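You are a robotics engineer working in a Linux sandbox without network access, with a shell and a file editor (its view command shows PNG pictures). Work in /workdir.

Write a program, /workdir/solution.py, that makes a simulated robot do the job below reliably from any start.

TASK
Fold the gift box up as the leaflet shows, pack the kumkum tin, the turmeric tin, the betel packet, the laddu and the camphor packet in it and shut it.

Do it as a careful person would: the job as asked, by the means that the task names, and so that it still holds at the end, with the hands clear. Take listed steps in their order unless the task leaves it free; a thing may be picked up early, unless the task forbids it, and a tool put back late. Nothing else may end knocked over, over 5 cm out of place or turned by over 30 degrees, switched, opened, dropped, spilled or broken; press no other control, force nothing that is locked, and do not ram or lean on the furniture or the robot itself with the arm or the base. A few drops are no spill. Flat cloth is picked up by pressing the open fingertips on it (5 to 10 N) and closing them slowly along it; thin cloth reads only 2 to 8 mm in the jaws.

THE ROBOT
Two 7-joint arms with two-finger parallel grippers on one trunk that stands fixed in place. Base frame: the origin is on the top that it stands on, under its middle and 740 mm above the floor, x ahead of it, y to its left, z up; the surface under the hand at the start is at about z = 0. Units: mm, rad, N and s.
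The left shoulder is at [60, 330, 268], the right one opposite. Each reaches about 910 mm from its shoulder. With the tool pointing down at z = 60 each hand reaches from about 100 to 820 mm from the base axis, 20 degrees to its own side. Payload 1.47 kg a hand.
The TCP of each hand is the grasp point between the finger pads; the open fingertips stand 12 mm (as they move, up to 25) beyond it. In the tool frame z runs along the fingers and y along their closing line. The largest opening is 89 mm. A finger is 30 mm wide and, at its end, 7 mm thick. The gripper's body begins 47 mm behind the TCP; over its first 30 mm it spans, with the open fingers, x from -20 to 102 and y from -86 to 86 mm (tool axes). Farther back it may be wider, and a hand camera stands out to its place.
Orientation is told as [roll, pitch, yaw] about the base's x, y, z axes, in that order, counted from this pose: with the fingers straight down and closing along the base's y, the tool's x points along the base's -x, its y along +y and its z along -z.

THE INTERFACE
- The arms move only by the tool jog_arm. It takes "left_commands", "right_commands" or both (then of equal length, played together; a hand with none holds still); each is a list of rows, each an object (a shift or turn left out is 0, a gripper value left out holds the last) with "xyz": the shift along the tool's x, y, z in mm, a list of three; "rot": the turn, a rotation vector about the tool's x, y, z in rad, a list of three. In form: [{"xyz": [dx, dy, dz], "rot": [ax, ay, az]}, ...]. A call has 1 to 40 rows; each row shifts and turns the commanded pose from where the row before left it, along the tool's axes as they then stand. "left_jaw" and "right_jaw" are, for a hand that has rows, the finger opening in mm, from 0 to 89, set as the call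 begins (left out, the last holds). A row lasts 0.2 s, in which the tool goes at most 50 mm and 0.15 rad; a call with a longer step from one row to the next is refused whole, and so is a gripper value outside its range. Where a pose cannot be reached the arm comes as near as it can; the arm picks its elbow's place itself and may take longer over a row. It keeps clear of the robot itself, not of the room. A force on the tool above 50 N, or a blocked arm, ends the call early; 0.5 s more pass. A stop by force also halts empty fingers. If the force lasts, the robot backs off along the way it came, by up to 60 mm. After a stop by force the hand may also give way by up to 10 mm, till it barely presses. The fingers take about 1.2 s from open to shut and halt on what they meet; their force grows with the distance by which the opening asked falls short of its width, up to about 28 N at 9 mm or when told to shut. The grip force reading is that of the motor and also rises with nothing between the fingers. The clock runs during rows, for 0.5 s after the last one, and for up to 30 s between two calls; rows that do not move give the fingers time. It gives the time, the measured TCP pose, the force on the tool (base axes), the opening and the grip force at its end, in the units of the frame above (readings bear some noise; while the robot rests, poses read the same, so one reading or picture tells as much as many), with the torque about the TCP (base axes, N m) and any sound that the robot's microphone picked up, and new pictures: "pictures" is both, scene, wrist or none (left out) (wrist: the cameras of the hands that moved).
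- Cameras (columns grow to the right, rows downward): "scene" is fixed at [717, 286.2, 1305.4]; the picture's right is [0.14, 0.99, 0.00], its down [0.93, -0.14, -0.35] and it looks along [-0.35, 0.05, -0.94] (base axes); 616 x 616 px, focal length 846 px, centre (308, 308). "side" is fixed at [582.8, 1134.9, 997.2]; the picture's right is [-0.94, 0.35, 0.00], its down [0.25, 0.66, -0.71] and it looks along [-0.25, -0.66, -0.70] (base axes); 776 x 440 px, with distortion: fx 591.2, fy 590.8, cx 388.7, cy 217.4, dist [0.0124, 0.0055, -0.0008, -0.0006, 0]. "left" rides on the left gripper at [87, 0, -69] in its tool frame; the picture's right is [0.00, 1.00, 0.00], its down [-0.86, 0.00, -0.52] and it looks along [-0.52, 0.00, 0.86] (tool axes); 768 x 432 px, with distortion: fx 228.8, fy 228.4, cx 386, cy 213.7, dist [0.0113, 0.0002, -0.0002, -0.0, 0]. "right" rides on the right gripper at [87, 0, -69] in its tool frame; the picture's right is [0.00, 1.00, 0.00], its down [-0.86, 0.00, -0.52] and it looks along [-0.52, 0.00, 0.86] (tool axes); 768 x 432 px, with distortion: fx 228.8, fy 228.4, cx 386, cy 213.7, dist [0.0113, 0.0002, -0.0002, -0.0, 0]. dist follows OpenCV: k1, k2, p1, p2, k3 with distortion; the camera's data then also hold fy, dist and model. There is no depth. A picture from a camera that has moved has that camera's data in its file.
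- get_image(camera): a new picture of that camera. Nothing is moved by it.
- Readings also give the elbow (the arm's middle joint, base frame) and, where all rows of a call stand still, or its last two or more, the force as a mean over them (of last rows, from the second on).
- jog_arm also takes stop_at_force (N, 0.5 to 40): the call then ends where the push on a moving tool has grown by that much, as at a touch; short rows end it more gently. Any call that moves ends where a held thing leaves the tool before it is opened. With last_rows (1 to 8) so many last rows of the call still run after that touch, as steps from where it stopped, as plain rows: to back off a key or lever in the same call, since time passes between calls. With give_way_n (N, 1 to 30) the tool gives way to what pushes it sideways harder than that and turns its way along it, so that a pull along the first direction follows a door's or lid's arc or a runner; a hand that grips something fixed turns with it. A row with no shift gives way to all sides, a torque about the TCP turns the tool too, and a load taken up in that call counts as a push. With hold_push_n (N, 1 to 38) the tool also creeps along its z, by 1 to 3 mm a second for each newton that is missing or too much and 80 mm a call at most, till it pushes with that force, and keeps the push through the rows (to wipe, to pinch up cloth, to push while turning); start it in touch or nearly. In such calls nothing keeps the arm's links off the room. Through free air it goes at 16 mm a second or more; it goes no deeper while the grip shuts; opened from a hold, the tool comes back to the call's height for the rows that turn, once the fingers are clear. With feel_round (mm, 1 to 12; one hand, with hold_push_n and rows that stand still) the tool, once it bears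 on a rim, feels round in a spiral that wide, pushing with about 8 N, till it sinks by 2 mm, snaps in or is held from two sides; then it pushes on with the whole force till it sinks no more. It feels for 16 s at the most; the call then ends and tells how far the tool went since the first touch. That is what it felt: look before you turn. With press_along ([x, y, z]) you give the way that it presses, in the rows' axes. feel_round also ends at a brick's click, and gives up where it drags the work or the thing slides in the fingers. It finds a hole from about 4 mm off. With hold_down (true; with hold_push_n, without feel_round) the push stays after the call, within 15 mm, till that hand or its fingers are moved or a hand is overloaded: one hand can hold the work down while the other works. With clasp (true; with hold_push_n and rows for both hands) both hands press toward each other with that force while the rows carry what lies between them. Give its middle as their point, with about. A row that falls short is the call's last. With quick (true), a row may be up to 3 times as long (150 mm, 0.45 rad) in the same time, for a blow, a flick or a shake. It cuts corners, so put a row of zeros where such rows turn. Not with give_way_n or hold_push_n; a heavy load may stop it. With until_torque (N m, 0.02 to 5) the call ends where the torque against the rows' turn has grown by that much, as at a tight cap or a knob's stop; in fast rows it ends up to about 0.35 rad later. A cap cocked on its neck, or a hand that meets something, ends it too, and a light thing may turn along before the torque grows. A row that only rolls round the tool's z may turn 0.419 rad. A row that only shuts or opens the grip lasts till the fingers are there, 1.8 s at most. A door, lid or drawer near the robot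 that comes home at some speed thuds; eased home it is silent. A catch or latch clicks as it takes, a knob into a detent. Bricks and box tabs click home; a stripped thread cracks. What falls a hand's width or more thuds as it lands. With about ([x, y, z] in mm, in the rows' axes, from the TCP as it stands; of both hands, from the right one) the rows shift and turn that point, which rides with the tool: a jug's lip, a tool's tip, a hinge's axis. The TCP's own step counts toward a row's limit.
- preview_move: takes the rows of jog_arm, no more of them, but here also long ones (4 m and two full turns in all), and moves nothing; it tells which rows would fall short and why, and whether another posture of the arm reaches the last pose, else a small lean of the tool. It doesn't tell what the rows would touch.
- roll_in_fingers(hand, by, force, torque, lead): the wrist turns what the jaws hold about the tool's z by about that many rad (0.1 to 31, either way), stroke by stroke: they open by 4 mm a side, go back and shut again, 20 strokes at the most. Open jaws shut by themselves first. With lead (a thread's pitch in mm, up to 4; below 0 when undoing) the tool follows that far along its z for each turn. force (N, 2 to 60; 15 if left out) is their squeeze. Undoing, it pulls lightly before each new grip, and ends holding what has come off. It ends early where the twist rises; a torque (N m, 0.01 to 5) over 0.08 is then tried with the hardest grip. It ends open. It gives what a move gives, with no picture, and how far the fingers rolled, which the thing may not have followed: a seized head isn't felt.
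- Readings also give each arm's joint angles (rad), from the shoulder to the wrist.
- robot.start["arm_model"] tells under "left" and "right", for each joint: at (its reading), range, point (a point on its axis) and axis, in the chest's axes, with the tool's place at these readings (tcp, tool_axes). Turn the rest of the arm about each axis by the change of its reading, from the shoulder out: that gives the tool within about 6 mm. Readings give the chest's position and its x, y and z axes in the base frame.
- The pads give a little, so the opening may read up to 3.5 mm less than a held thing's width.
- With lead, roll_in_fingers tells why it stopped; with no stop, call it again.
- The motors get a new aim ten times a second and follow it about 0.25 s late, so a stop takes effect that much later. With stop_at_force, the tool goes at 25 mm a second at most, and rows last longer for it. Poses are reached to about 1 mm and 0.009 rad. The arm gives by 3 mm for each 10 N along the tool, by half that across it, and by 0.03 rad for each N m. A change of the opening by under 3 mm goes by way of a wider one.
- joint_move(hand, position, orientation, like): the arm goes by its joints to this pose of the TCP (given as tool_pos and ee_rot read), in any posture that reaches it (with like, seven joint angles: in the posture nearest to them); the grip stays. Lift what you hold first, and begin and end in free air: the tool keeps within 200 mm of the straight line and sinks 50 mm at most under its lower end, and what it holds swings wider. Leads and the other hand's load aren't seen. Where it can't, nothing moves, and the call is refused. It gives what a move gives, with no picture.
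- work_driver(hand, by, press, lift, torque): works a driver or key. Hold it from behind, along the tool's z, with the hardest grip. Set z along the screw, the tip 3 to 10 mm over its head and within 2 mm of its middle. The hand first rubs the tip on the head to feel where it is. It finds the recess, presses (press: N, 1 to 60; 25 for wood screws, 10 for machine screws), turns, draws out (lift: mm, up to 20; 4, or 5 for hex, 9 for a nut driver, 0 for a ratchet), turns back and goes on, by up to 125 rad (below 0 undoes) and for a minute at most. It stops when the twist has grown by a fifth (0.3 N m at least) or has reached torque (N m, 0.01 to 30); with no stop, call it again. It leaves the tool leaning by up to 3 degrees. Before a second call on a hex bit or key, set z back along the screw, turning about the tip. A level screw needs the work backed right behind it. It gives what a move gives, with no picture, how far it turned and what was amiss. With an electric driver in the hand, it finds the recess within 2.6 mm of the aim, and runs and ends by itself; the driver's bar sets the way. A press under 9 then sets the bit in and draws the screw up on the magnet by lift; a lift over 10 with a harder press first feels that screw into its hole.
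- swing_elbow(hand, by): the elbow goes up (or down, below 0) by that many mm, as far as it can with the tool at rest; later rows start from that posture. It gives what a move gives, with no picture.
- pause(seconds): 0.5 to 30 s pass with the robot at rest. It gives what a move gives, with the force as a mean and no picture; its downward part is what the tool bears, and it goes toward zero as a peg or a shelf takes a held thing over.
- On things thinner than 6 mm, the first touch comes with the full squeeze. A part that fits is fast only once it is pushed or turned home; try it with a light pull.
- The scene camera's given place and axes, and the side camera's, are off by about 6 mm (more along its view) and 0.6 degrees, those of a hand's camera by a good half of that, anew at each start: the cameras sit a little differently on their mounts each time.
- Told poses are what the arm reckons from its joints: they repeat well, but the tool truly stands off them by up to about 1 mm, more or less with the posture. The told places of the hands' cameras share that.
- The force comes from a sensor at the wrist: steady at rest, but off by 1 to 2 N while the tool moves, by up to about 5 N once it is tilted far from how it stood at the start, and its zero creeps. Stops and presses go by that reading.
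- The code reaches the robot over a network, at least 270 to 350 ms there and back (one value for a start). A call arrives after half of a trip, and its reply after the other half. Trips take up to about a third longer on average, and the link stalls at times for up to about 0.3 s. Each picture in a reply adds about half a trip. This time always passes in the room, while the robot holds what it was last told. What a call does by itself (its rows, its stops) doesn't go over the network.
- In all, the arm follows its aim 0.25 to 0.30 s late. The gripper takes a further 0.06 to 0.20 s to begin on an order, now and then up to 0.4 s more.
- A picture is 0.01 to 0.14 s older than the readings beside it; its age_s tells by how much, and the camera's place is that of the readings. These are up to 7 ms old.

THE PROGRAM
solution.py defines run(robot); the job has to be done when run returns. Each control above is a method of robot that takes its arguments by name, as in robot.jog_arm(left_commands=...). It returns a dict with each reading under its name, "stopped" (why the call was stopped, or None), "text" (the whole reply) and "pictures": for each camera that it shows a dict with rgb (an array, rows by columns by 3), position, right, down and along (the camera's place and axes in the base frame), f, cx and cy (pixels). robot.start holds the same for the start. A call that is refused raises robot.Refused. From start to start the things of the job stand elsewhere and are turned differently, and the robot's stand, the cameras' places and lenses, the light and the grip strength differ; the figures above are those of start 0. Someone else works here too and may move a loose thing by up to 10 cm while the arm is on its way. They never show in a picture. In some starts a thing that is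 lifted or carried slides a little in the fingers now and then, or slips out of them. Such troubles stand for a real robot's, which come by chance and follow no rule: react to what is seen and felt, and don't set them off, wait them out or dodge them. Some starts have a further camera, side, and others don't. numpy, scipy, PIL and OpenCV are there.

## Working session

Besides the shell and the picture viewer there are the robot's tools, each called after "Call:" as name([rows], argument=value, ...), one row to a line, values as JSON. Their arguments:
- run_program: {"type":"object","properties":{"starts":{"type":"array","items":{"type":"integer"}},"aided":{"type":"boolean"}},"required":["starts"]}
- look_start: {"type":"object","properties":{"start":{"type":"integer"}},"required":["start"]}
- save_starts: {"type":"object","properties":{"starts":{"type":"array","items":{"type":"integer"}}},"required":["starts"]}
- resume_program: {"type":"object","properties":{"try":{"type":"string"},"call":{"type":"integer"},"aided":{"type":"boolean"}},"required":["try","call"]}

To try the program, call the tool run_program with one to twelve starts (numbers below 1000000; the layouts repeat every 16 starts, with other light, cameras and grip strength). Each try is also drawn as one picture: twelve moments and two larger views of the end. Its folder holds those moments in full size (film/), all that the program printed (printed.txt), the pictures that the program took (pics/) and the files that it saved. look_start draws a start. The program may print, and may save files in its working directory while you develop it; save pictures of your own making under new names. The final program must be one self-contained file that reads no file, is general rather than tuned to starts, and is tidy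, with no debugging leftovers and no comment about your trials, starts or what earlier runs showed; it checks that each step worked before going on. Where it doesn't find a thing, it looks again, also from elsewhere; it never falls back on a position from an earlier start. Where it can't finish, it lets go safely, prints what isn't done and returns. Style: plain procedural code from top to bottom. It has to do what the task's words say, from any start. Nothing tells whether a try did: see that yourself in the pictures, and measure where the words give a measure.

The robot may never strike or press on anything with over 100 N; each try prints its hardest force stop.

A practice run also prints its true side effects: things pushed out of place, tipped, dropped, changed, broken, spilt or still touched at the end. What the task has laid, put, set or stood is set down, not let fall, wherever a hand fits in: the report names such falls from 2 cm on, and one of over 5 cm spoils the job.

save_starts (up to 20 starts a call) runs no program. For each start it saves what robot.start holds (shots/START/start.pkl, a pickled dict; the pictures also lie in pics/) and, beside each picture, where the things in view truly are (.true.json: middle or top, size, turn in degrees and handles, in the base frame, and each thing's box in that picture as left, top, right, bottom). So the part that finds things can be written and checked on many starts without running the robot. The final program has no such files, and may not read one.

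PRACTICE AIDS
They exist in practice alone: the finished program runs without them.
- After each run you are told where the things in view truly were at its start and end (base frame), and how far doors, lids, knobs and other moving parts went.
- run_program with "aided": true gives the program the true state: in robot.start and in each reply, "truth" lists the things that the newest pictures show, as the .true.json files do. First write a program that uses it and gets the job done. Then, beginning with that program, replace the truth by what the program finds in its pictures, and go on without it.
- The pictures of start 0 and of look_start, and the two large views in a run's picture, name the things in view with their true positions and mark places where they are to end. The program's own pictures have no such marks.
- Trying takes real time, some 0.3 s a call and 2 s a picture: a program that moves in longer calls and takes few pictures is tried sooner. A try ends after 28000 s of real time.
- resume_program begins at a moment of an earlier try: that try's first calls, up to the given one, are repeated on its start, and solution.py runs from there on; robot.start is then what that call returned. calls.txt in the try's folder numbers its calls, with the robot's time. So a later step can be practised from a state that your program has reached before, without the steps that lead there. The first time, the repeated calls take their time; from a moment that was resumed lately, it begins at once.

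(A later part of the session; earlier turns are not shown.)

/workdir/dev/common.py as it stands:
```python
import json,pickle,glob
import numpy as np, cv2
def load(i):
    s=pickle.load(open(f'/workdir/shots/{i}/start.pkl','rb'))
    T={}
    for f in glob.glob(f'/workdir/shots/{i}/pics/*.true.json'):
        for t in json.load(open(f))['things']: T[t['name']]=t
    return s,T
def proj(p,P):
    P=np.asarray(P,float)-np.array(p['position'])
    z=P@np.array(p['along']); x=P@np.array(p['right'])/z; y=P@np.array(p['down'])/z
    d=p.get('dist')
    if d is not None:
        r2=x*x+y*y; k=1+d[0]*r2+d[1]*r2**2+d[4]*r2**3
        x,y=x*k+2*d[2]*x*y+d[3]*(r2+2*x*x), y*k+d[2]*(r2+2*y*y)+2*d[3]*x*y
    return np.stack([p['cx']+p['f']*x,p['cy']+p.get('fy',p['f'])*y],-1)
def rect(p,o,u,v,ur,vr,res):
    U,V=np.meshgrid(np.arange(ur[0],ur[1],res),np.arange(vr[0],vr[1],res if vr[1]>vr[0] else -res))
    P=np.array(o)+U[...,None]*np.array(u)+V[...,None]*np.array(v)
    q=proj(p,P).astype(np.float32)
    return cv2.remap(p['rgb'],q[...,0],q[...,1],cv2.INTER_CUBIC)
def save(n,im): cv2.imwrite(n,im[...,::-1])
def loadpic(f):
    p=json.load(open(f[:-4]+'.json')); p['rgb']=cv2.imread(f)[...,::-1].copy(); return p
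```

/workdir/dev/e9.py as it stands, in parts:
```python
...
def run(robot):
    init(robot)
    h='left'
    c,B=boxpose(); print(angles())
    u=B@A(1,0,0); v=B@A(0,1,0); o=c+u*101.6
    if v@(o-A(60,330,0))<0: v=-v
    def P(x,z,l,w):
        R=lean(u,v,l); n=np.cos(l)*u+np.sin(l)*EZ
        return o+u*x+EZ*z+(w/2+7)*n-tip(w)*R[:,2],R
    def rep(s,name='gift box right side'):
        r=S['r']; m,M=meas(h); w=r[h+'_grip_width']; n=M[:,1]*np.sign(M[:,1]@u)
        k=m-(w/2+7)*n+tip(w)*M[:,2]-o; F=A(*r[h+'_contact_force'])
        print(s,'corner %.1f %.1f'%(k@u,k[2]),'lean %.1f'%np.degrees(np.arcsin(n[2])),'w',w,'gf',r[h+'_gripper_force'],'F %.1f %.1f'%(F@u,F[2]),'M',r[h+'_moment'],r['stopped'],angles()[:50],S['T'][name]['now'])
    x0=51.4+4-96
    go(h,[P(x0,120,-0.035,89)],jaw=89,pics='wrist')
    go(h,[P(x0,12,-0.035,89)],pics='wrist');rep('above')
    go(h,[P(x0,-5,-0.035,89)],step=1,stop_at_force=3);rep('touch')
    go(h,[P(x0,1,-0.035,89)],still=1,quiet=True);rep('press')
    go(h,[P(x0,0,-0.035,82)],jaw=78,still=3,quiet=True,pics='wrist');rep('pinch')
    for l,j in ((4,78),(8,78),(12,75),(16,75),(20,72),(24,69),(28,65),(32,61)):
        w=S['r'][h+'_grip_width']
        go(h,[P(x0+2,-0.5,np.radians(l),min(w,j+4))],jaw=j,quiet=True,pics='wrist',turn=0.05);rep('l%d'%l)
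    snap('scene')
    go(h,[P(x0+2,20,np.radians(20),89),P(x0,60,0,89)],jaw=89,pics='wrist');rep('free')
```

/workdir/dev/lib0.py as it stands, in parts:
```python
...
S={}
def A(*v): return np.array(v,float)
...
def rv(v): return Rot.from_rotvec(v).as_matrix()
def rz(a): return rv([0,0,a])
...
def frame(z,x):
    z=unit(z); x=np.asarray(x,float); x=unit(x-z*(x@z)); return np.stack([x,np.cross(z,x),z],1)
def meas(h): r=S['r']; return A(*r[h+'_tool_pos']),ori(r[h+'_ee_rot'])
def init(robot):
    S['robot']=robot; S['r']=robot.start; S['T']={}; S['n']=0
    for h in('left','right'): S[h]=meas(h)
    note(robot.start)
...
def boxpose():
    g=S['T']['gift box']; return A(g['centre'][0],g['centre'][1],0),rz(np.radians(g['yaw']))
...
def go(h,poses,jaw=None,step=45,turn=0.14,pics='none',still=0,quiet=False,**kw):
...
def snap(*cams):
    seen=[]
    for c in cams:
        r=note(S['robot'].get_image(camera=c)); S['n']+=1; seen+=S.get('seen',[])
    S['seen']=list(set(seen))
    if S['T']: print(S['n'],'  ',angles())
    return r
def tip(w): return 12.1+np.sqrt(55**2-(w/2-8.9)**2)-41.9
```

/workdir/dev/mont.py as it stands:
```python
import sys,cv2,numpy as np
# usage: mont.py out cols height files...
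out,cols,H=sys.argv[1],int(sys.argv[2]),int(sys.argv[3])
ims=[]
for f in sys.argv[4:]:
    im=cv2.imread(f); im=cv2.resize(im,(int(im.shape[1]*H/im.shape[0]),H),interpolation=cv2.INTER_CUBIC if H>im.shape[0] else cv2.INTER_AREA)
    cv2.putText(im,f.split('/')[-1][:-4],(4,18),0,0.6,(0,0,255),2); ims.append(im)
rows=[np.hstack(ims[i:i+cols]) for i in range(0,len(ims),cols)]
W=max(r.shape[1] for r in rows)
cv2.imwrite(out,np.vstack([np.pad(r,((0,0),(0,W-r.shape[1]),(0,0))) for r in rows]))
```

```bash
cd /workdir; python3 - <<'EOF'
import sys; sys.path.insert(0,'dev')
from common import *
s,T=load(6)
import pprint
print(s.keys())
pprint.pprint(s['arm_model'],width=200)
for i in range(16):
    s,T=load(i); print(i,s['left_tool_pos'],s['left_ee_rot'],s['left_joint angles'],s['right_tool_pos'],s['right_joint angles'])
EOF
cat runs/016_start6/calls.txt | head; ls runs/016_start6
```

```text
dict_keys(['stopped', 'text', 'time_s', 'left_tool_pos', 'left_ee_rot', 'left_contact_force', 'left_moment', 'left_grip_width', 'left_gripper_force', 'left_joint angles', 'left_elbow', 'right_tool_pos', 'right_ee_rot', 'right_contact_force', 'right_moment', 'right_grip_width', 'right_gripper_force', 'right_joint angles', 'right_elbow', 'chest position', 'chest axes', 'pictures', 'arm_model'])
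{'left': {'at': [-0.81786, -0.33109, 0.33685, 2.16735, 0.11135, 1.28893, 2.61258],
          'axis': [[0.0, 0.0, -1.0], [-0.7297, 0.6838, 0.0], [0.2223, 0.2372, -0.9457], [-0.475, 0.8734, 0.1074], [-0.8293, -0.4851, 0.2775], [-0.5048, 0.8633, 0.0007], [-0.0003, -0.001, 1.0]],
          'point': [[60.0, 330.0, 0.0], [60.0, 330.0, 0.0], [-5.1, 260.5, 277.1], [39.6, 282.8, 293.2], [346.4, 452.3, 272.2], [346.4, 452.3, 272.2], [412.1, 490.8, 175.2]],
          'range': [[-3.05433, 3.05433], [-2.02458, 2.05949], [-3.05433, 3.05433], [-0.05236, 3.15905], [-3.05433, 3.05433], [-1.65806, 3.10669], [-3.05433, 3.05433]],
          'slides': [False, False, False, False, False, False, False],
          'tcp': [412.1, 490.9, 25.4],
          'tool_axes': [[-1.0, -0.0001, -0.0003], [-0.0001, 1.0, 0.001], [0.0003, 0.001, -1.0]]},
 'right': {'at': [0.79709, 0.07156, 0.05742, 1.62647, -0.00384, 1.44251, -2.28638],
           'axis': [[0.0, 0.0, 1.0], [-0.7153, 0.6988, 0.0], [0.05, 0.0512, 0.9974], [-0.7541, 0.6567, 0.0041], [0.651, 0.7484, -0.1269], [-0.7544, 0.6564, 0.0003], [0.0005, 0.001, -1.0]],
           'point': [[60.0, -330.0, 0.0], [60.0, -330.0, 0.0], [74.7, -315.0, 292.3], [109.0, -275.5, 288.5], [338.7, -12.0, 321.9], [338.7, -12.0, 321.9], [388.6, 45.5, 225.0]],
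           'range': [[-3.05433, 3.05433], [-2.02458, 2.05949], [-3.05433, 3.05433], [-0.05236, 3.15905], [-3.05433, 3.05433], [-1.65806, 3.10669], [-3.05433, 3.05433]],
           'slides': [False, False, False, False, False, False, False],
           'tcp': [388.7, 45.6, 75.2],
           'tool_axes': [[-1.0, 0.0005, -0.0005], [0.0005, 1.0, 0.001], [0.0005, 0.001, -1.0]]}}
0 [374.9, 464.1, 341.9] [0.0, 0.002, 0.0] [-1.019, -0.531, 0.461, 2.147, 0.227, 1.48, 2.505] [461.8, 24.0, 233.4] [0.497, 0.222, 0.25, 1.756, -0.059, 1.171, -2.377]
1 [369.6, 428.0, 318.9] [-0.002, 0.0, 0.002] [-0.99, -0.625, 0.501, 2.258, 0.288, 1.452, 2.536] [388.1, 53.0, 308.3] [0.775, 0.086, 0.093, 1.709, -0.009, 1.347, -2.272]
2 [68.8, 730.1, 318.9] [0.0, 0.0, -0.002] [-1.513, -0.267, -0.031, 2.058, -0.009, 1.351, 1.599] [457.4, 75.0, 245.3] [0.726, 0.319, 0.082, 1.581, -0.026, 1.239, -2.328]
3 [387.8, -54.6, 319.8] [0.0, 0.0, 0.0] [0.782, 0.089, 0.089, 1.672, -0.009, 1.381, -2.271] [368.9, -506.4, 342.7] [-1.028, -0.459, 0.394, 2.114, 0.173, 1.457, 2.45]
4 [68.1, 730.4, 273.7] [0.002, 0.0, 0.0] [-1.532, -0.258, -0.016, 2.178, -0.003, 1.22, 1.595] [457.6, 69.7, 244.0] [0.73, 0.309, 0.07, 1.6, -0.023, 1.234, -2.339]
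5 [460.8, -49.6, 212.4] [0.0, 0.0, 0.0] [0.555, 0.291, 0.232, 1.723, -0.073, 1.134, -2.332] [68.1, -730.8, 254.2] [-1.489, -0.248, -0.056, 2.225, -0.016, 1.164, 1.604]
6 [412.0, 491.0, 293.5] [0.002, 0.0, 0.0] [-0.819, -0.332, 0.337, 2.168, 0.112, 1.288, 2.613] [388.7, 45.8, 343.1] [0.798, 0.072, 0.058, 1.627, -0.003, 1.442, -2.286]
7 [415.5, 487.6, 265.6] [0.0, 0.0, -0.001] [-0.749, -0.307, 0.295, 2.232, 0.094, 1.206, 2.641] [460.6, 45.9, 247.3] [0.637, 0.257, 0.133, 1.663, -0.037, 1.222, -2.363]
8 [186.3, 710.0, 250.1] [0.0, -0.002, 0.004] [-1.363, -0.246, 0.103, 2.232, 0.028, 1.154, 1.869] [387.1, 59.1, 294.6] [0.798, 0.098, 0.077, 1.733, -0.007, 1.309, -2.264]
9 [459.5, -54.4, 244.2] [0.0, 0.0, 0.0] [0.688, 0.276, 0.091, 1.646, -0.026, 1.222, -2.358] [380.6, -515.1, 308.3] [-1.122, -0.428, 0.49, 2.173, 0.201, 1.356, 2.428]
10 [462.5, -14.0, 332.4] [0.0, 0.0, 0.0] [0.501, 0.183, 0.234, 1.522, -0.042, 1.442, -2.405] [426.9, -477.5, 248.4] [-1.189, -0.356, 0.721, 2.244, 0.251, 1.182, 2.545]
11 [446.9, 120.0, 275.8] [0.0, 0.0, 0.0] [0.728, -0.127, -0.218, 2.039, -0.03, 1.227, -2.62] [404.4, -225.0, 313.0] [1.126, -0.538, -0.648, 2.182, -0.318, 1.412, -2.539]
12 [403.7, 467.1, 319.3] [0.0, 0.0, 0.0] [-0.972, -0.428, 0.48, 2.142, 0.195, 1.388, 2.574] [457.9, 66.1, 268.1] [0.716, 0.293, 0.08, 1.553, -0.024, 1.297, -2.342]
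13 [397.9, 483.9, 315.0] [-0.002, 0.0, -0.002] [-0.696, -0.377, 0.222, 2.154, 0.084, 1.358, 2.634] [387.4, 54.5, 317.7] [0.81, 0.089, 0.059, 1.679, -0.005, 1.375, -2.272]
14 [387.8, -55.0, 279.2] [-0.002, 0.0, 0.002] [0.766, 0.093, 0.105, 1.784, -0.009, 1.264, -2.269] [68.4, -730.3, 288.9] [-1.393, -0.265, -0.14, 2.138, -0.038, 1.267, 1.625]
15 [385.1, -72.4, 315.9] [0.002, 0.0, 0.0] [0.798, 0.133, 0.103, 1.628, -0.014, 1.382, -2.239] [68.4, -730.5, 300.0] [-1.531, -0.265, -0.017, 2.108, -0.005, 1.299, 1.595]
1 3.2 s jog_arm
2 5.5 s jog_arm
3 10.0 s jog_arm
4 11.2 s jog_arm
5 12.8 s jog_arm
6 14.4 s jog_arm
7 15.8 s jog_arm
8 17.8 s jog_arm
9 19.1 s jog_arm
10 20.6 s jog_arm
calls.txt
film
film.png
pics
printed.txt
solution.py
```

```bash
cd /workdir; cat >> dev/lib0.py <<'EOF'
EZ=A(0,0,1)
BASE={'left':A(60,330,0),'right':A(60,-330,0)}
def wrap(a): return (a+np.pi)%(2*np.pi)-np.pi
def lean(u,v,l): return frame(np.sin(l)*u-np.cos(l)*EZ,v)
def split(h,p,R):
    z=R[:,2]; ax=np.cross(-EZ,z); t=ax/(np.linalg.norm(ax)+1e-12)*np.arccos(np.clip(-z[2],-1,1))
    x=rv(-t)@R[:,0]; d=p-247*z-BASE[h]
    return t,wrap(np.arctan2(x[1],x[0])-np.arctan2(d[1],d[0]))
def join(h,p,t,psi):
    z=rv(t)@-EZ; d=p-247*z-BASE[h]; a=psi+np.arctan2(d[1],d[0])
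    return rv(t)@frame(-EZ,A(np.cos(a),np.sin(a),0))
def sweep(h,a,b):
    t0,s0=split(h,*a); t1,s1=split(h,*b)
    n=int(np.ceil(max(np.linalg.norm(b[0]-a[0])/45,(abs(s1-s0)+np.linalg.norm(t1-t0))/0.11,1)))
    out=[]
    for k in np.arange(1,n+1)/n:
        p=a[0]+k*(b[0]-a[0]); out.append((p,join(h,p,t0+k*(t1-t0),s0+k*(s1-s0))))
    return out
def travel(h,p,R,z=150,**kw):
    p0,R0=S[h]; a=(A(p0[0],p0[1],max(p0[2],z)),R0); b=(A(p[0],p[1],max(p[2],z)),R)
    return go(h,[a]+sweep(h,a,b)+[(p,R)],step=49,turn=0.148,**kw)
EOF
sed -i '1,2d' dev/e9.py; sed -i 's/go(h,\[P(x0,120,-0.035,89)\],jaw=89/travel(h,*P(x0,120,-0.035,89),jaw=89/' dev/e9.py; head -8 dev/e9.py; cat dev/lib0.py dev/e9.py > solution.py
```

```text
def run(robot):
    init(robot)
    h='left'
    c,B=boxpose(); print(angles())
    u=B@A(1,0,0); v=B@A(0,1,0); o=c+u*101.6
    if v@(o-A(60,330,0))<0: v=-v
    def P(x,z,l,w):
        R=lean(u,v,l); n=np.cos(l)*u+np.sin(l)*EZ
```

Call:
run_program(starts=[6], aided=true)

```text
start 6: the program ran to its end; ended at 31 s after 15 calls; force stops 0; side effects: none; picture: runs/017_start6/film.png
truly, at the start (base frame, mm): gift box middle [587.0, 462.0, 2.0], turned -127.0 degrees; kumkum tin middle [439.0, 122.0, 19.0], turned 19.0 degrees; gift box inside top [588.0, 461.0, 3.0], turned -127.0 degrees; turmeric tin middle [507.0, 169.0, 19.0], turned 23.0 degrees; betel packet middle [360.0, 256.0, 19.0], turned 31.0 degrees; laddu middle [435.0, 211.0, 24.0], turned 27.0 degrees; camphor packet middle [434.0, 302.0, 19.0], turned 35.0 degrees; gift box right front ear middle [439.0, 415.0, 2.0], turned to -0.0 degrees (shut 90.0, open 0.0); gift box inner wall middle [470.0, 551.0, 2.0], turned to -0.0 degrees (shut 90.0, open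 0.0); gift box wall top middle [492.0, 534.0, 2.0], turned to -0.0 degrees (shut 90.0, open 0.0); gift box front wall middle [515.0, 516.0, 2.0], turned to -0.0 degrees (shut 90.0, open 0.0); gift box right side middle [510.0, 361.0, 2.0], turned to 0.0 degrees (shut 90.0, open 0.0); gift box left front ear middle [592.0, 618.0, 2.0], turned to -0.0 degrees (shut 90.0, open 0.0); gift box leaflet middle [459.0, 803.0, 133.0], turned 36.0 degrees; purple felt board middle [435.0, 211.0, 5.0], turned 29.0 degrees; gift box right back ear middle [582.0, 307.0, 2.0], turned to 0.0 degrees (shut 90.0, open 0.0)
truly, at the end (base frame, mm): gift box middle [587.0, 462.0, 2.0], turned -127.0 degrees; kumkum tin middle [439.0, 122.0, 19.0], turned 19.0 degrees; gift box inside top [588.0, 461.0, 3.0], turned -127.0 degrees; turmeric tin middle [507.0, 169.0, 19.0], turned 23.0 degrees; betel packet middle [360.0, 256.0, 19.0], turned 31.0 degrees; laddu middle [435.0, 211.0, 24.0], turned 27.0 degrees; camphor packet middle [434.0, 302.0, 19.0], turned 35.0 degrees; gift box right side middle [510.0, 360.0, 2.0], turned to 0.8 degrees (shut 90.0, open 0.0); gift box right back ear middle [581.0, 307.0, 2.0], turned to 0.0 degrees (shut 90.0, open 0.0); gift box right front ear middle [438.0, 415.0, 2.0], turned to 0.0 degrees (shut 90.0, open 0.0); gift box back wall middle [658.0, 408.0, 2.0], turned to 0.0 degrees (shut 90.0, open 0.0); gift box front wall middle [515.0, 516.0, 2.0], turned to 0.0 degrees (shut 90.0, open 0.0); gift box wall top middle [492.0, 533.0, 2.0], turned to -0.0 degrees (shut 90.0, open 0.0); gift box right lid wing middle [658.0, 263.0, 2.0], turned to 0.1 degrees (shut 90.0, open 0.0); purple felt board middle [435.0, 211.0, 5.0], turned 29.0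 degrees; gift box inner wall middle [469.0, 550.0, 2.0], turned to -0.0 degrees (shut 90.0, open 0.0)
truly, parts that move: gift box right front ear turns from 90 (shut) to 0 (open) degrees: -0 at the start, -0 to -0 on the way, 0 at the end; gift box inner wall turns from 90 (shut) to 0 (open) degrees: -0 at the start, -0 to -0 on the way, -0 at the end; gift box wall top turns from 90 (shut) to 0 (open) degrees: -0 at the start, -0 to -0 on the way, -0 at the end; gift box front wall turns from 90 (shut) to 0 (open) degrees: -0 at the start, -0 to -0 on the way, 0 at the end; gift box right side turns from 90 (shut) to 0 (open) degrees: 0 at the start, 0 to 0.8 on the way, 0.8 at the end; gift box left front ear turns from 90 (shut) to 0 (open) degrees: -0 at the start, -0 to -0 on the way, -0 at the end; gift box right back ear turns from 90 (shut) to 0 (open) degrees: 0 at the start, 0 to 0 on the way, 0 at the end; gift box back wall turns from 90 (shut) to 0 (open) degrees: -0 at the start, -0 to -0 on the way, 0 at the end
 [ 0.5 -0.2 -1.3] rerr 0.006 pos [519.6 371.6  21. ] F [0.1, 0.0, -0.3] w 88.9 stop  []
above corner -40.6 10.4 lean -1.8 w 88.9 gf 0.0 F -0.1 -0.3 M [0.01, 0.01, 0.0] None box [587.0, 462.0, 2.0] yaw -127.0 tilt 0 | bw=-0  0.0
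3 left t 12.2 err [ 0.5 -0.3  8.9] rerr 0.007 pos [519.6 371.5  14.2] F [-0.2, 0.2, 0.3] w 88.9 stop stopped in row 10 (left hand): the force on the to []
touch corner -40.6 3.6 lean -1.8 w 88.9 gf 0.5 F -0.0 0.3 M [-0.06, 0.0, 0.0] stopped in row 10 (left hand): the force on the tool changed by as much as was asked; the commanded pose now lies on the row's line, as far along as the tool got box [587.0, 462.0, 2.0] yaw -127.0 tilt 0 | bw=0 f 0.0
press corner -40.6 3.7 lean -1.9 w 88.9 gf 0.4 F 1.1 5.6 M [-0.23, 0.15, 0.04] None box [587.0, 462.0, 2.0] yaw -127.0 tilt 0 | bw=0 f 0.0
pinch corner -38.3 3.3 lean -1.9 w 80.3 gf 7.7 F 5.8 9.8 M [-0.27, 0.07, -0.05] None box [588.0, 463.0, 2.0] yaw -127.0 tilt 0 | bw=0 f 0.0
l4 corner -39.8 2.9 lean 2.9 w 78.0 gf 0.0 F 1.0 1.6 M [0.08, -0.06, -0.02] stopped in row 3 (left hand): the held thing left the tool; the commanded pose is now the measured one box [590.0, 465.0, 2.0] yaw -127.0 tilt 0 | bw=0 f 0.8
l8 corner -40.5 2.5 lean 7.6 w 78.4 gf 1.4 F -0.4 3.6 M [0.1, -0.14, -0.04] None box [590.0, 465.0, 2.0] yaw -127.0 tilt 0 | bw=0 f 0.8
l12 corner -39.9 2.2 lean 11.5 w 76.0 gf 2.0 F -1.7 5.0 M [0.15, -0.11, 0.04] None box [590.0, 465.0, 2.0] yaw -127.0 tilt 0 | bw=0 f 0.8
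l16 corner -40.2 2.2 lean 15.6 w 76.0 gf 1.2 F -0.6 3.6 M [0.11, -0.13, 0.0] None box [589.0, 465.0, 2.0] yaw -127.0 tilt 0 | bw=0 f 0.8
l20 corner -41.8 1.5 lean 20.0 w 77.6 gf 2.8 F -1.9 3.1 M [0.09, -0.05, -0.01] None box [589.0, 464.0, 2.0] yaw -127.0 tilt 0 | bw=0 f 0.8
l24 corner -37.5 1.1 lean 23.8 w 69.4 gf 0.8 F -0.8 3.2 M [0.09, -0.09, 0.01] None box [587.0, 462.0, 2.0] yaw -127.0 tilt 0 | bw=0 f 0.8
l28 corner -35.9 -0.1 lean 27.9 w 64.7 gf 0.1 F -0.0 2.3 M [0.06, -0.02, 0.0] None box [586.0, 462.0, 2.0] yaw -127.0 tilt 0 | bw=0 f 0.8
l32 corner -37.5 0.7 lean 31.8 w 60.8 gf 0.1 F -0.4 2.3 M [0.04, -0.01, 0.01] None box [587.0, 462.0, 2.0] yaw -127.0 tilt 0 | bw=0 f 0.8
14    box [587.0, 462.0, 2.0] yaw -127.0 tilt 0 | bw=0 fw=0 iw=-0 l=-0 rbe=0 rfe=0 rlw=0 rs=1 wt=-0
15 left t 30.9 err [-0.2  0.3 -0.3] rerr 0.006 pos [519.1 372.5  71.8] F [-0.1, 0.2, -0.6] w 88.9 stop  []
free corner -40.7 59.5 lean 0.2 w 88.9 gf 0.1 F -0.1 -0.6 M [-0.03, 0.0, 0.0] None box [587.0, 462.0, 2.0] yaw -127.0 tilt 0 | bw=0 f 0.8
```

```bash
cd /workdir; cat > dev/e10.py <<'EOF'
def run(robot):
    init(robot)
    h='left'
    c,B=A(587,462,0),rz(np.radians(-127))
    u=B@A(1,0,0); v=B@A(0,1,0); o=c+u*101.6
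    if v@(o-A(60,330,0))<0: v=-v
    def P(x,z,l,w):
        l=np.radians(l)
        R=lean(u,v,l); n=np.cos(l)*u+np.sin(l)*EZ
        return o+u*x+EZ*z+(w/2+7)*n-tip(w)*R[:,2],R
    def rep(s,name='gift box right side'):
        r=S['r']; m,M=meas(h); w=r[h+'_grip_width']; n=M[:,1]*np.sign(M[:,1]@u)
        k=m-(w/2+7)*n+tip(w)*M[:,2]-o; F=A(*r[h+'_contact_force'])
        print(s,'corner %.1f %.1f'%(k@u,k[2]),'lean %.1f'%np.degrees(np.arcsin(n[2])),'w',w,'gf',r[h+'_gripper_force'],'F %.1f %.1f'%(F@u,F[2]),'M %.2f'%(A(*r[h+'_moment'])@np.cross(u,EZ)),(r['stopped'] or '')[:60],S['T'].get('gift box',{}).get('centre'),S['T'].get(name,{}).get('now'))
    x0=51.4+4-96
    go(h,[P(x0,-1,-0.5,89)],still=1,quiet=True);rep('press')
    go(h,[P(x0,-4,0,89)],still=1,quiet=True);rep('press')
    go(h,[P(x0,-5,0,82)],jaw=76,still=3,quiet=True,pics='wrist');rep('pinch')
    for l,j in ((4,76),(8,76),(12,76),(16,73),(20,70),(24,67),(28,64),(32,60)):
        w=S['r'][h+'_grip_width']
        go(h,[P(x0+2,-6,l,min(w,j+5))],jaw=j,quiet=True,pics='wrist',turn=0.05);rep('l%d'%l)
    snap('scene')
    go(h,[P(x0+2,20,20,89),P(x0,60,0,89)],jaw=89,pics='wrist');rep('free')
EOF
cat dev/lib0.py dev/e10.py > solution.py
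```

```text
(no output)
```

Call:
resume_program(try="017_start6", call=3, aided=true)

```text
start 6: the program ran to its end; ended at 32 s after 13 calls; force stops 0; side effects: none; picture: runs/018_start6/film.png
truly, at the start (base frame, mm): gift box middle [587.0, 462.0, 2.0], turned -127.0 degrees; kumkum tin middle [439.0, 122.0, 19.0], turned 19.0 degrees; gift box inside top [588.0, 461.0, 3.0], turned -127.0 degrees; turmeric tin middle [507.0, 169.0, 19.0], turned 23.0 degrees; betel packet middle [360.0, 256.0, 19.0], turned 31.0 degrees; laddu middle [435.0, 211.0, 24.0], turned 27.0 degrees; camphor packet middle [434.0, 302.0, 19.0], turned 35.0 degrees; gift box right front ear middle [439.0, 415.0, 2.0], turned to -0.0 degrees (shut 90.0, open 0.0); gift box inner wall middle [470.0, 551.0, 2.0], turned to -0.0 degrees (shut 90.0, open 0.0); gift box wall top middle [492.0, 534.0, 2.0], turned to -0.0 degrees (shut 90.0, open 0.0); gift box front wall middle [515.0, 516.0, 2.0], turned to -0.0 degrees (shut 90.0, open 0.0); gift box right side middle [510.0, 361.0, 2.0], turned to 0.0 degrees (shut 90.0, open 0.0); gift box left front ear middle [592.0, 618.0, 2.0], turned to -0.0 degrees (shut 90.0, open 0.0); gift box leaflet middle [459.0, 803.0, 133.0], turned 36.0 degrees; purple felt board middle [435.0, 211.0, 5.0], turned 29.0 degrees; gift box right back ear middle [582.0, 307.0, 2.0], turned to 0.0 degrees (shut 90.0, open 0.0)
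truly, at the end (base frame, mm): gift box middle [587.0, 464.0, 2.0], turned -127.0 degrees; kumkum tin middle [439.0, 122.0, 19.0], turned 19.0 degrees; gift box inside top [588.0, 463.0, 3.0], turned -127.0 degrees; turmeric tin middle [507.0, 169.0, 19.0], turned 23.0 degrees; betel packet middle [360.0, 256.0, 19.0], turned 31.0 degrees; laddu middle [435.0, 211.0, 24.0], turned 27.0 degrees; camphor packet middle [434.0, 302.0, 19.0], turned 35.0 degrees; gift box right side middle [511.0, 363.0, 6.0], turned to 9.5 degrees (shut 90.0, open 0.0); gift box right back ear middle [582.0, 309.0, 6.0], turned to 0.0 degrees (shut 90.0, open 0.0); gift box right front ear middle [439.0, 417.0, 6.0], turned to 0.0 degrees (shut 90.0, open 0.0); gift box back wall middle [659.0, 410.0, 2.0], turned to 0.0 degrees (shut 90.0, open 0.0); gift box front wall middle [515.0, 518.0, 2.0], turned to 0.1 degrees (shut 90.0, open 0.0); gift box wall top middle [492.0, 535.0, 2.0], turned to -0.0 degrees (shut 90.0, open 0.0); gift box right lid wing middle [659.0, 265.0, 2.0], turned to 0.0 degrees (shut 90.0, open 0.0); purple felt board middle [435.0, 211.0, 5.0], turned 29.0 degrees; gift box inner wall middle [470.0, 552.0, 2.0], turned to -0.0 degrees (shut 90.0, open 0.0)
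truly, parts that move: gift box right front ear turns from 90 (shut) to 0 (open) degrees: -0 at the start, -0 to -0 on the way, 0 at the end; gift box inner wall turns from 90 (shut) to 0 (open) degrees: -0 at the start, -0 to -0 on the way, -0 at the end; gift box wall top turns from 90 (shut) to 0 (open) degrees: -0 at the start, -0 to -0 on the way, -0 at the end; gift box front wall turns from 90 (shut) to 0 (open) degrees: -0 at the start, -0 to 0.1 on the way, 0.1 at the end; gift box right side turns from 90 (shut) to 0 (open) degrees: 0 at the start, 0 to 25.7 on the way, 9.5 at the end; gift box left front ear turns from 90 (shut) to 0 (open) degrees: -0 at the start, -0 to -0 on the way, -0 at the end; gift box right back ear turns from 90 (shut) to 0 (open) degrees: 0 at the start, 0 to 0 on the way, 0 at the end; gift box back wall turns from 90 (shut) to 0 (open) degrees: -0 at the start, -0 to 0.1 on the way, 0 at the end
press corner -42.1 2.7 lean -1.3 w 89.3 gf 0.4 F -0.2 4.4 M -0.23  [587.0, 462.0, 2.0] 0.0
press corner -43.7 2.3 lean -0.9 w 89.7 gf 1.6 F 0.3 8.4 M -0.22  [587.0, 462.0, 2.0] 0.0
pinch corner -40.8 3.0 lean -1.6 w 80.0 gf 13.3 F 5.6 14.9 M -0.58  [590.0, 464.0, 2.0] 0.1
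l4 corner -40.8 2.8 lean 2.3 w 79.6 gf 12.2 F 3.1 13.4 M -0.57  [590.0, 464.0, 2.0] 6.4
l8 corner -41.0 2.0 lean 6.4 w 79.6 gf 11.4 F 2.9 13.5 M -0.59  [591.0, 464.0, 2.0] 12.9
l12 corner -40.7 2.2 lean 10.2 w 78.8 gf 9.3 F 1.4 11.1 M -0.54  [591.0, 464.0, 2.0] 18.9
l16 corner -39.9 1.7 lean 14.5 w 76.8 gf 11.0 F 3.1 13.5 M -0.50  [591.0, 464.0, 2.0] 25.7
l20 corner -45.1 -1.2 lean 19.5 w 84.2 gf 0.2 F 0.4 1.6 M -0.03 stopped in row 2 (left hand): the held thing left the tool;  [592.0, 468.0, 2.0] 9.5
l24 corner -38.4 -4.5 lean 23.8 w 68.2 gf 1.1 F -1.4 3.4 M -0.12  [588.0, 463.0, 2.0] 9.5
l28 corner -37.2 -5.3 lean 28.0 w 65.1 gf 0.0 F -0.1 2.5 M -0.02  [587.0, 462.0, 2.0] 9.5
l32 corner -37.8 -5.3 lean 32.2 w 60.8 gf 0.1 F -0.3 3.2 M -0.05  [587.0, 463.0, 2.0] 9.5
12    box [587.0, 463.0, 2.0] yaw -127.0 tilt 0 | bw=0 fw=0 iw=-0 l=-0 rbe=0 rfe=0 rlw=0 rs=10 wt=-0
13 left t 32.1 err [ 0.5  0.7 -0.1] rerr 0.008 pos [519.8 372.9  72. ] F [-0.3, -0.3, -0.2] w 88.9 stop  []
free corner -41.4 59.6 lean 0.2 w 88.9 gf 0.1 F 0.4 -0.2 M -0.06  [587.0, 464.0, 2.0] 9.5
```

```bash
cd /workdir; ls runs/018_start6/pics | head -40; python3 dev/mont.py /tmp/m.png 2 432 $(ls runs/018_start6/pics/*left.png | tail -8 | head -6)
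```

```text
008_left.json
008_left.png
009_left.json
009_left.png
010_left.json
010_left.png
012_left.json
012_left.png
013_left.json
013_left.png
014_left.json
014_left.png
016_left.json
016_left.png
017_left.json
017_left.png
018_left.json
018_left.png
019_scene.json
019_scene.png
020_left.json
020_left.png
```

View /tmp/m.png

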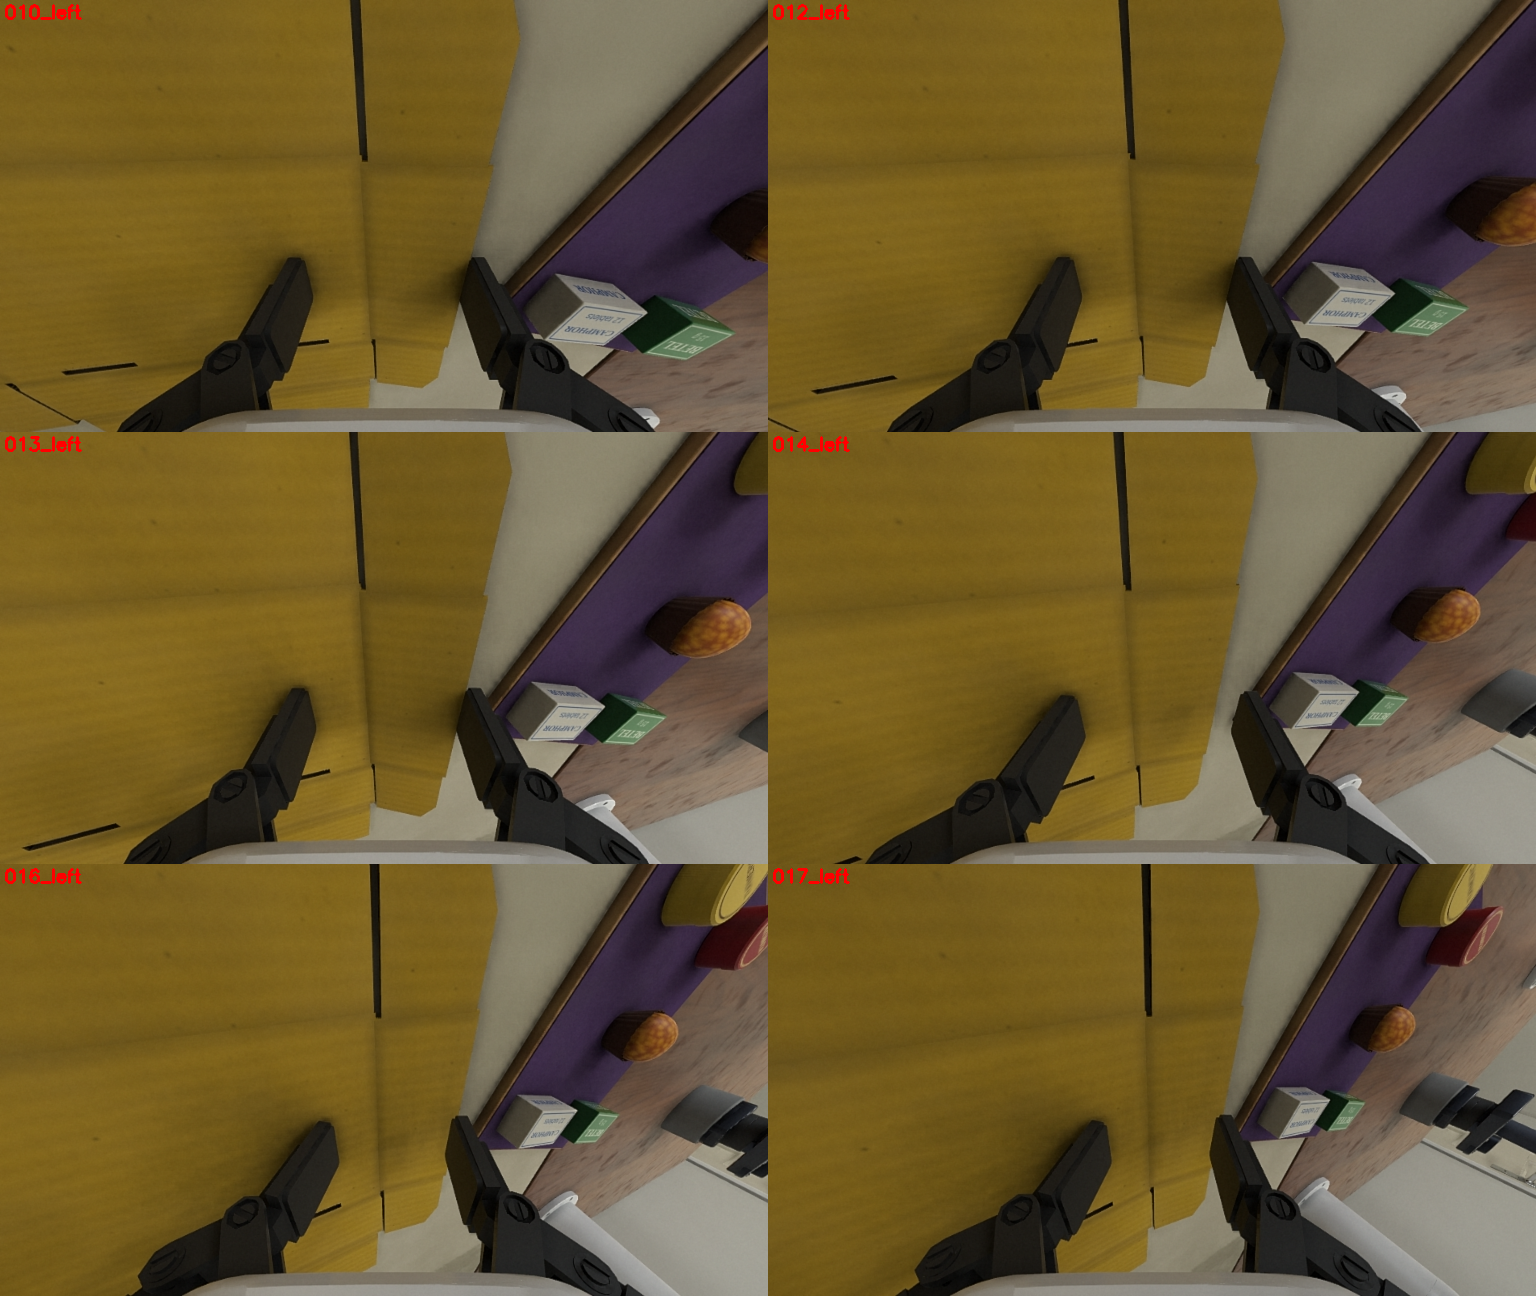

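```bash
cd /workdir; tail -3 runs/018_start6/calls.txt; cat > dev/e11.py <<'EOF'
def run(robot):
    init(robot)
    h='left'
    c,B=A(587,464,0),rz(np.radians(-127))
    u=B@A(1,0,0); v=B@A(0,1,0); o=c+u*101.6
    if v@(o-A(60,330,0))<0: v=-v
    def M_(x,z,l,w):
        l=np.radians(l); R=lean(u,v,l)
        return o+u*x+EZ*z-tip(w)*R[:,2],R
    def rep(s,name='gift box right side'):
        r=S['r']; m,M=meas(h); w=r[h+'_grip_width']; n=M[:,1]*np.sign(M[:,1]@u)
        k=m+tip(w)*M[:,2]-o; F=A(*r[h+'_contact_force'])
        print(s,'tipmid %.1f %.1f'%(k@u,k[2]),'lean %.1f'%np.degrees(np.arcsin(n[2])),'w',w,'gf',r[h+'_gripper_force'],'F %.1f %.1f'%(F@u,F[2]),'M %.2f'%(A(*r[h+'_moment'])@np.cross(u,EZ)),(r['stopped'] or '')[:60],S['T'].get('gift box',{}).get('centre'),S['T'].get('gift box',{}).get('tilt'),S['T'].get(name,{}).get('now'))
    go(h,[M_(26,40,0,62)],jaw=64,still=2,quiet=True);rep('open')
    go(h,[M_(26,3.5,0,50)],still=1,quiet=True,pics='wrist');rep('down')
    go(h,[M_(26,3.5,0,50)],jaw=44,still=2,quiet=True,pics='wrist');rep('close')
    for z,j in ((8,38),(14,30),(20,20),(26,10),(28,0),(20,0)):
        go(h,[M_(26,z,0,j+3)],jaw=j,still=2,quiet=True,pics='wrist');rep('z%d'%z)
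    snap('scene')
EOF
cat dev/lib0.py dev/e11.py > solution.py
```

```text
14 29.7 s jog_arm
15 30.1 s get_image
16 32.1 s jog_arm
```

Call:
resume_program(try="018_start6", call=16, aided=true)

```text
start 6: the program ran to its end; ended at 47 s after 10 calls; force stops 0; side effects: none; picture: runs/019_start6/film.png
truly, at the start (base frame, mm): gift box middle [587.0, 462.0, 2.0], turned -127.0 degrees; kumkum tin middle [439.0, 122.0, 19.0], turned 19.0 degrees; gift box inside top [588.0, 461.0, 3.0], turned -127.0 degrees; turmeric tin middle [507.0, 169.0, 19.0], turned 23.0 degrees; betel packet middle [360.0, 256.0, 19.0], turned 31.0 degrees; laddu middle [435.0, 211.0, 24.0], turned 27.0 degrees; camphor packet middle [434.0, 302.0, 19.0], turned 35.0 degrees; gift box right front ear middle [439.0, 415.0, 2.0], turned to -0.0 degrees (shut 90.0, open 0.0); gift box inner wall middle [470.0, 551.0, 2.0], turned to -0.0 degrees (shut 90.0, open 0.0); gift box wall top middle [492.0, 534.0, 2.0], turned to -0.0 degrees (shut 90.0, open 0.0); gift box front wall middle [515.0, 516.0, 2.0], turned to -0.0 degrees (shut 90.0, open 0.0); gift box right side middle [510.0, 361.0, 2.0], turned to 0.0 degrees (shut 90.0, open 0.0); gift box left front ear middle [592.0, 618.0, 2.0], turned to -0.0 degrees (shut 90.0, open 0.0); gift box leaflet middle [459.0, 803.0, 133.0], turned 36.0 degrees; purple felt board middle [435.0, 211.0, 5.0], turned 29.0 degrees; gift box right back ear middle [582.0, 307.0, 2.0], turned to 0.0 degrees (shut 90.0, open 0.0)
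truly, at the end (base frame, mm): gift box middle [592.0, 469.0, 2.0], turned -127.0 degrees; kumkum tin middle [439.0, 122.0, 19.0], turned 19.0 degrees; gift box inside top [593.0, 468.0, 3.0], turned -127.0 degrees; turmeric tin middle [507.0, 169.0, 19.0], turned 23.0 degrees; betel packet middle [360.0, 256.0, 19.0], turned 31.0 degrees; laddu middle [435.0, 211.0, 24.0], turned 27.0 degrees; camphor packet middle [434.0, 302.0, 19.0], turned 35.0 degrees; gift box right side middle [515.0, 368.0, 7.0], turned to 11.7 degrees (shut 90.0, open 0.0); gift box right front ear middle [444.0, 423.0, 7.0], turned to 0.0 degrees (shut 90.0, open 0.0); gift box right back ear middle [586.0, 314.0, 7.0], turned to 0.0 degrees (shut 90.0, open 0.0); gift box front wall middle [520.0, 523.0, 2.0], turned to 0.0 degrees (shut 90.0, open 0.0); gift box back wall middle [663.0, 415.0, 2.0], turned to -0.0 degrees (shut 90.0, open 0.0); purple felt board middle [435.0, 211.0, 5.0], turned 29.0 degrees; gift box right lid wing middle [663.0, 270.0, 2.0], turned to 0.0 degrees (shut 90.0, open 0.0); gift box wall top middle [497.0, 541.0, 2.0], turned to -0.0 degrees (shut 90.0, open 0.0); gift box inner wall middle [474.0, 558.0, 2.0], turned to -0.0 degrees (shut 90.0, open 0.0)
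truly, parts that move: gift box right front ear turns from 90 (shut) to 0 (open) degrees: -0 at the start, -0 to -0 on the way, 0 at the end; gift box inner wall turns from 90 (shut) to 0 (open) degrees: -0 at the start, -0 to -0 on the way, -0 at the end; gift box wall top turns from 90 (shut) to 0 (open) degrees: -0 at the start, -0 to -0 on the way, -0 at the end; gift box front wall turns from 90 (shut) to 0 (open) degrees: -0 at the start, -0 to 0.1 on the way, 0 at the end; gift box right side turns from 90 (shut) to 0 (open) degrees: 0 at the start, 0 to 25.7 on the way, 11.7 at the end; gift box left front ear turns from 90 (shut) to 0 (open) degrees: -0 at the start, -0 to -0 on the way, -0 at the end; gift box right back ear turns from 90 (shut) to 0 (open) degrees: 0 at the start, 0 to 0 on the way, 0 at the end; gift box back wall turns from 90 (shut) to 0 (open) degrees: -0 at the start, -0 to 0.1 on the way, -0 at the end
open tipmid 26.1 40.0 lean -0.1 w 63.6 gf 0.0 F -0.4 -0.2 M 0.05  [587.0, 464.0, 2.0] 0 9.5
down tipmid 26.6 6.0 lean -0.1 w 63.6 gf 0.1 F -0.1 0.2 M 0.02  [587.0, 464.0, 2.0] 0 9.5
close tipmid 26.6 3.9 lean -0.3 w 44.9 gf 3.3 F 0.4 2.9 M -0.03  [588.0, 465.0, 2.0] 0 9.9
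z8 tipmid 26.5 7.3 lean -0.1 w 37.8 gf 0.1 F -0.2 -0.2 M 0.03 stopped in row 3 (left hand): the held thing left the tool;  [590.0, 468.0, 2.0] 0 11.8
z14 tipmid 25.9 14.0 lean -0.1 w 30.0 gf 0.1 F -0.1 0.1 M 0.01  [592.0, 469.0, 2.0] 0 11.7
z20 tipmid 25.5 20.3 lean -0.1 w 19.9 gf 0.0 F -0.1 -0.2 M 0.02  [592.0, 469.0, 2.0] 0 11.7
z26 tipmid 25.7 26.1 lean -0.1 w 10.1 gf 0.1 F 0.2 0.0 M -0.04  [592.0, 469.0, 2.0] 0 11.7
z28 tipmid 25.8 28.7 lean -0.1 w 0.0 gf 21.5 F -0.5 0.1 M 0.07  [592.0, 469.0, 2.0] 0 11.7
z20 tipmid 26.0 20.2 lean -0.1 w 0.0 gf 21.1 F -0.2 0.0 M 0.04  [592.0, 469.0, 2.0] 0 11.7
10    box [592.0, 469.0, 2.0] yaw -127.0 tilt 0 | bw=-0 fw=0 iw=-0 rbe=0 rfe=0 rlw=0 rs=12 wt=-0
```

```bash
cd /workdir; cat > dev/e12.py <<'EOF'
def run(robot):
    init(robot)
    h='left'
    c,B=A(587,464,0),rz(np.radians(-127))
    u=B@A(1,0,0); v=B@A(0,1,0); o=c+u*101.6
    if v@(o-A(60,330,0))<0: v=-v
    def M_(x,z,l,w):
        l=np.radians(l); R=lean(u,v,l)
        return o+u*x+EZ*z-tip(w)*R[:,2],R
    def P(x,z,l,w):
        l=np.radians(l)
        R=lean(u,v,l); n=np.cos(l)*u+np.sin(l)*EZ
        return o+u*x+EZ*z+(w/2+7)*n-tip(w)*R[:,2],R
    def rep(s,name='gift box right side'):
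        r=S['r']; m,M=meas(h); w=r[h+'_grip_width']; n=M[:,1]*np.sign(M[:,1]@u)
        k=m+tip(w)*M[:,2]-o; F=A(*r[h+'_contact_force'])
        print(s,'tipmid %.1f %.1f'%(k@u,k[2]),'lean %.1f'%np.degrees(np.arcsin(n[2])),'w',w,'gf',r[h+'_gripper_force'],'F %.1f %.1f'%(F@u,F[2]),'M %.2f'%(A(*r[h+'_moment'])@np.cross(u,EZ)),(r['stopped'] or '')[:60],S['T'].get('gift box',{}).get('centre'),S['T'].get('gift box',{}).get('tilt'),S['T'].get(name,{}).get('now'))
    x0=51.4+4-96
    go(h,[P(x0,-3,0,89)],jaw=89,step=20,still=1,quiet=True);rep('press')
    go(h,[P(x0,-5,0,82)],jaw=75,still=3,quiet=True,pics='wrist');rep('pinch')
    for l,j in ((10,75),(16,71),(22,67),(28,62)):
        w=S['r'][h+'_grip_width']
        go(h,[P(x0+2,-6,l,min(w,j+5))],jaw=j,quiet=True,pics='wrist',turn=0.08);rep('l%d'%l)
    go(h,[P(x0+2,20,20,89),P(x0,50,0,89)],jaw=89,pics='wrist');rep('free')
    c,B=boxpose(); o=c+u*101.6
    go(h,[M_(24,40,0,62)],jaw=64,still=2,quiet=True);rep('open')
    go(h,[M_(24,4.5,0,50)],still=1,quiet=True,pics='wrist');rep('down')
    go(h,[M_(24,4.5,0,50)],jaw=0,still=2,quiet=True,pics='wrist');rep('close')
    for z in (8,12,16,20,24):
        go(h,[M_(20,z,0,S['r'][h+'_grip_width'])],still=1,quiet=True,pics='wrist');rep('z%d'%z)
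    snap('scene')
EOF
cat dev/lib0.py dev/e12.py > solution.py
```

```text
(no output)
```

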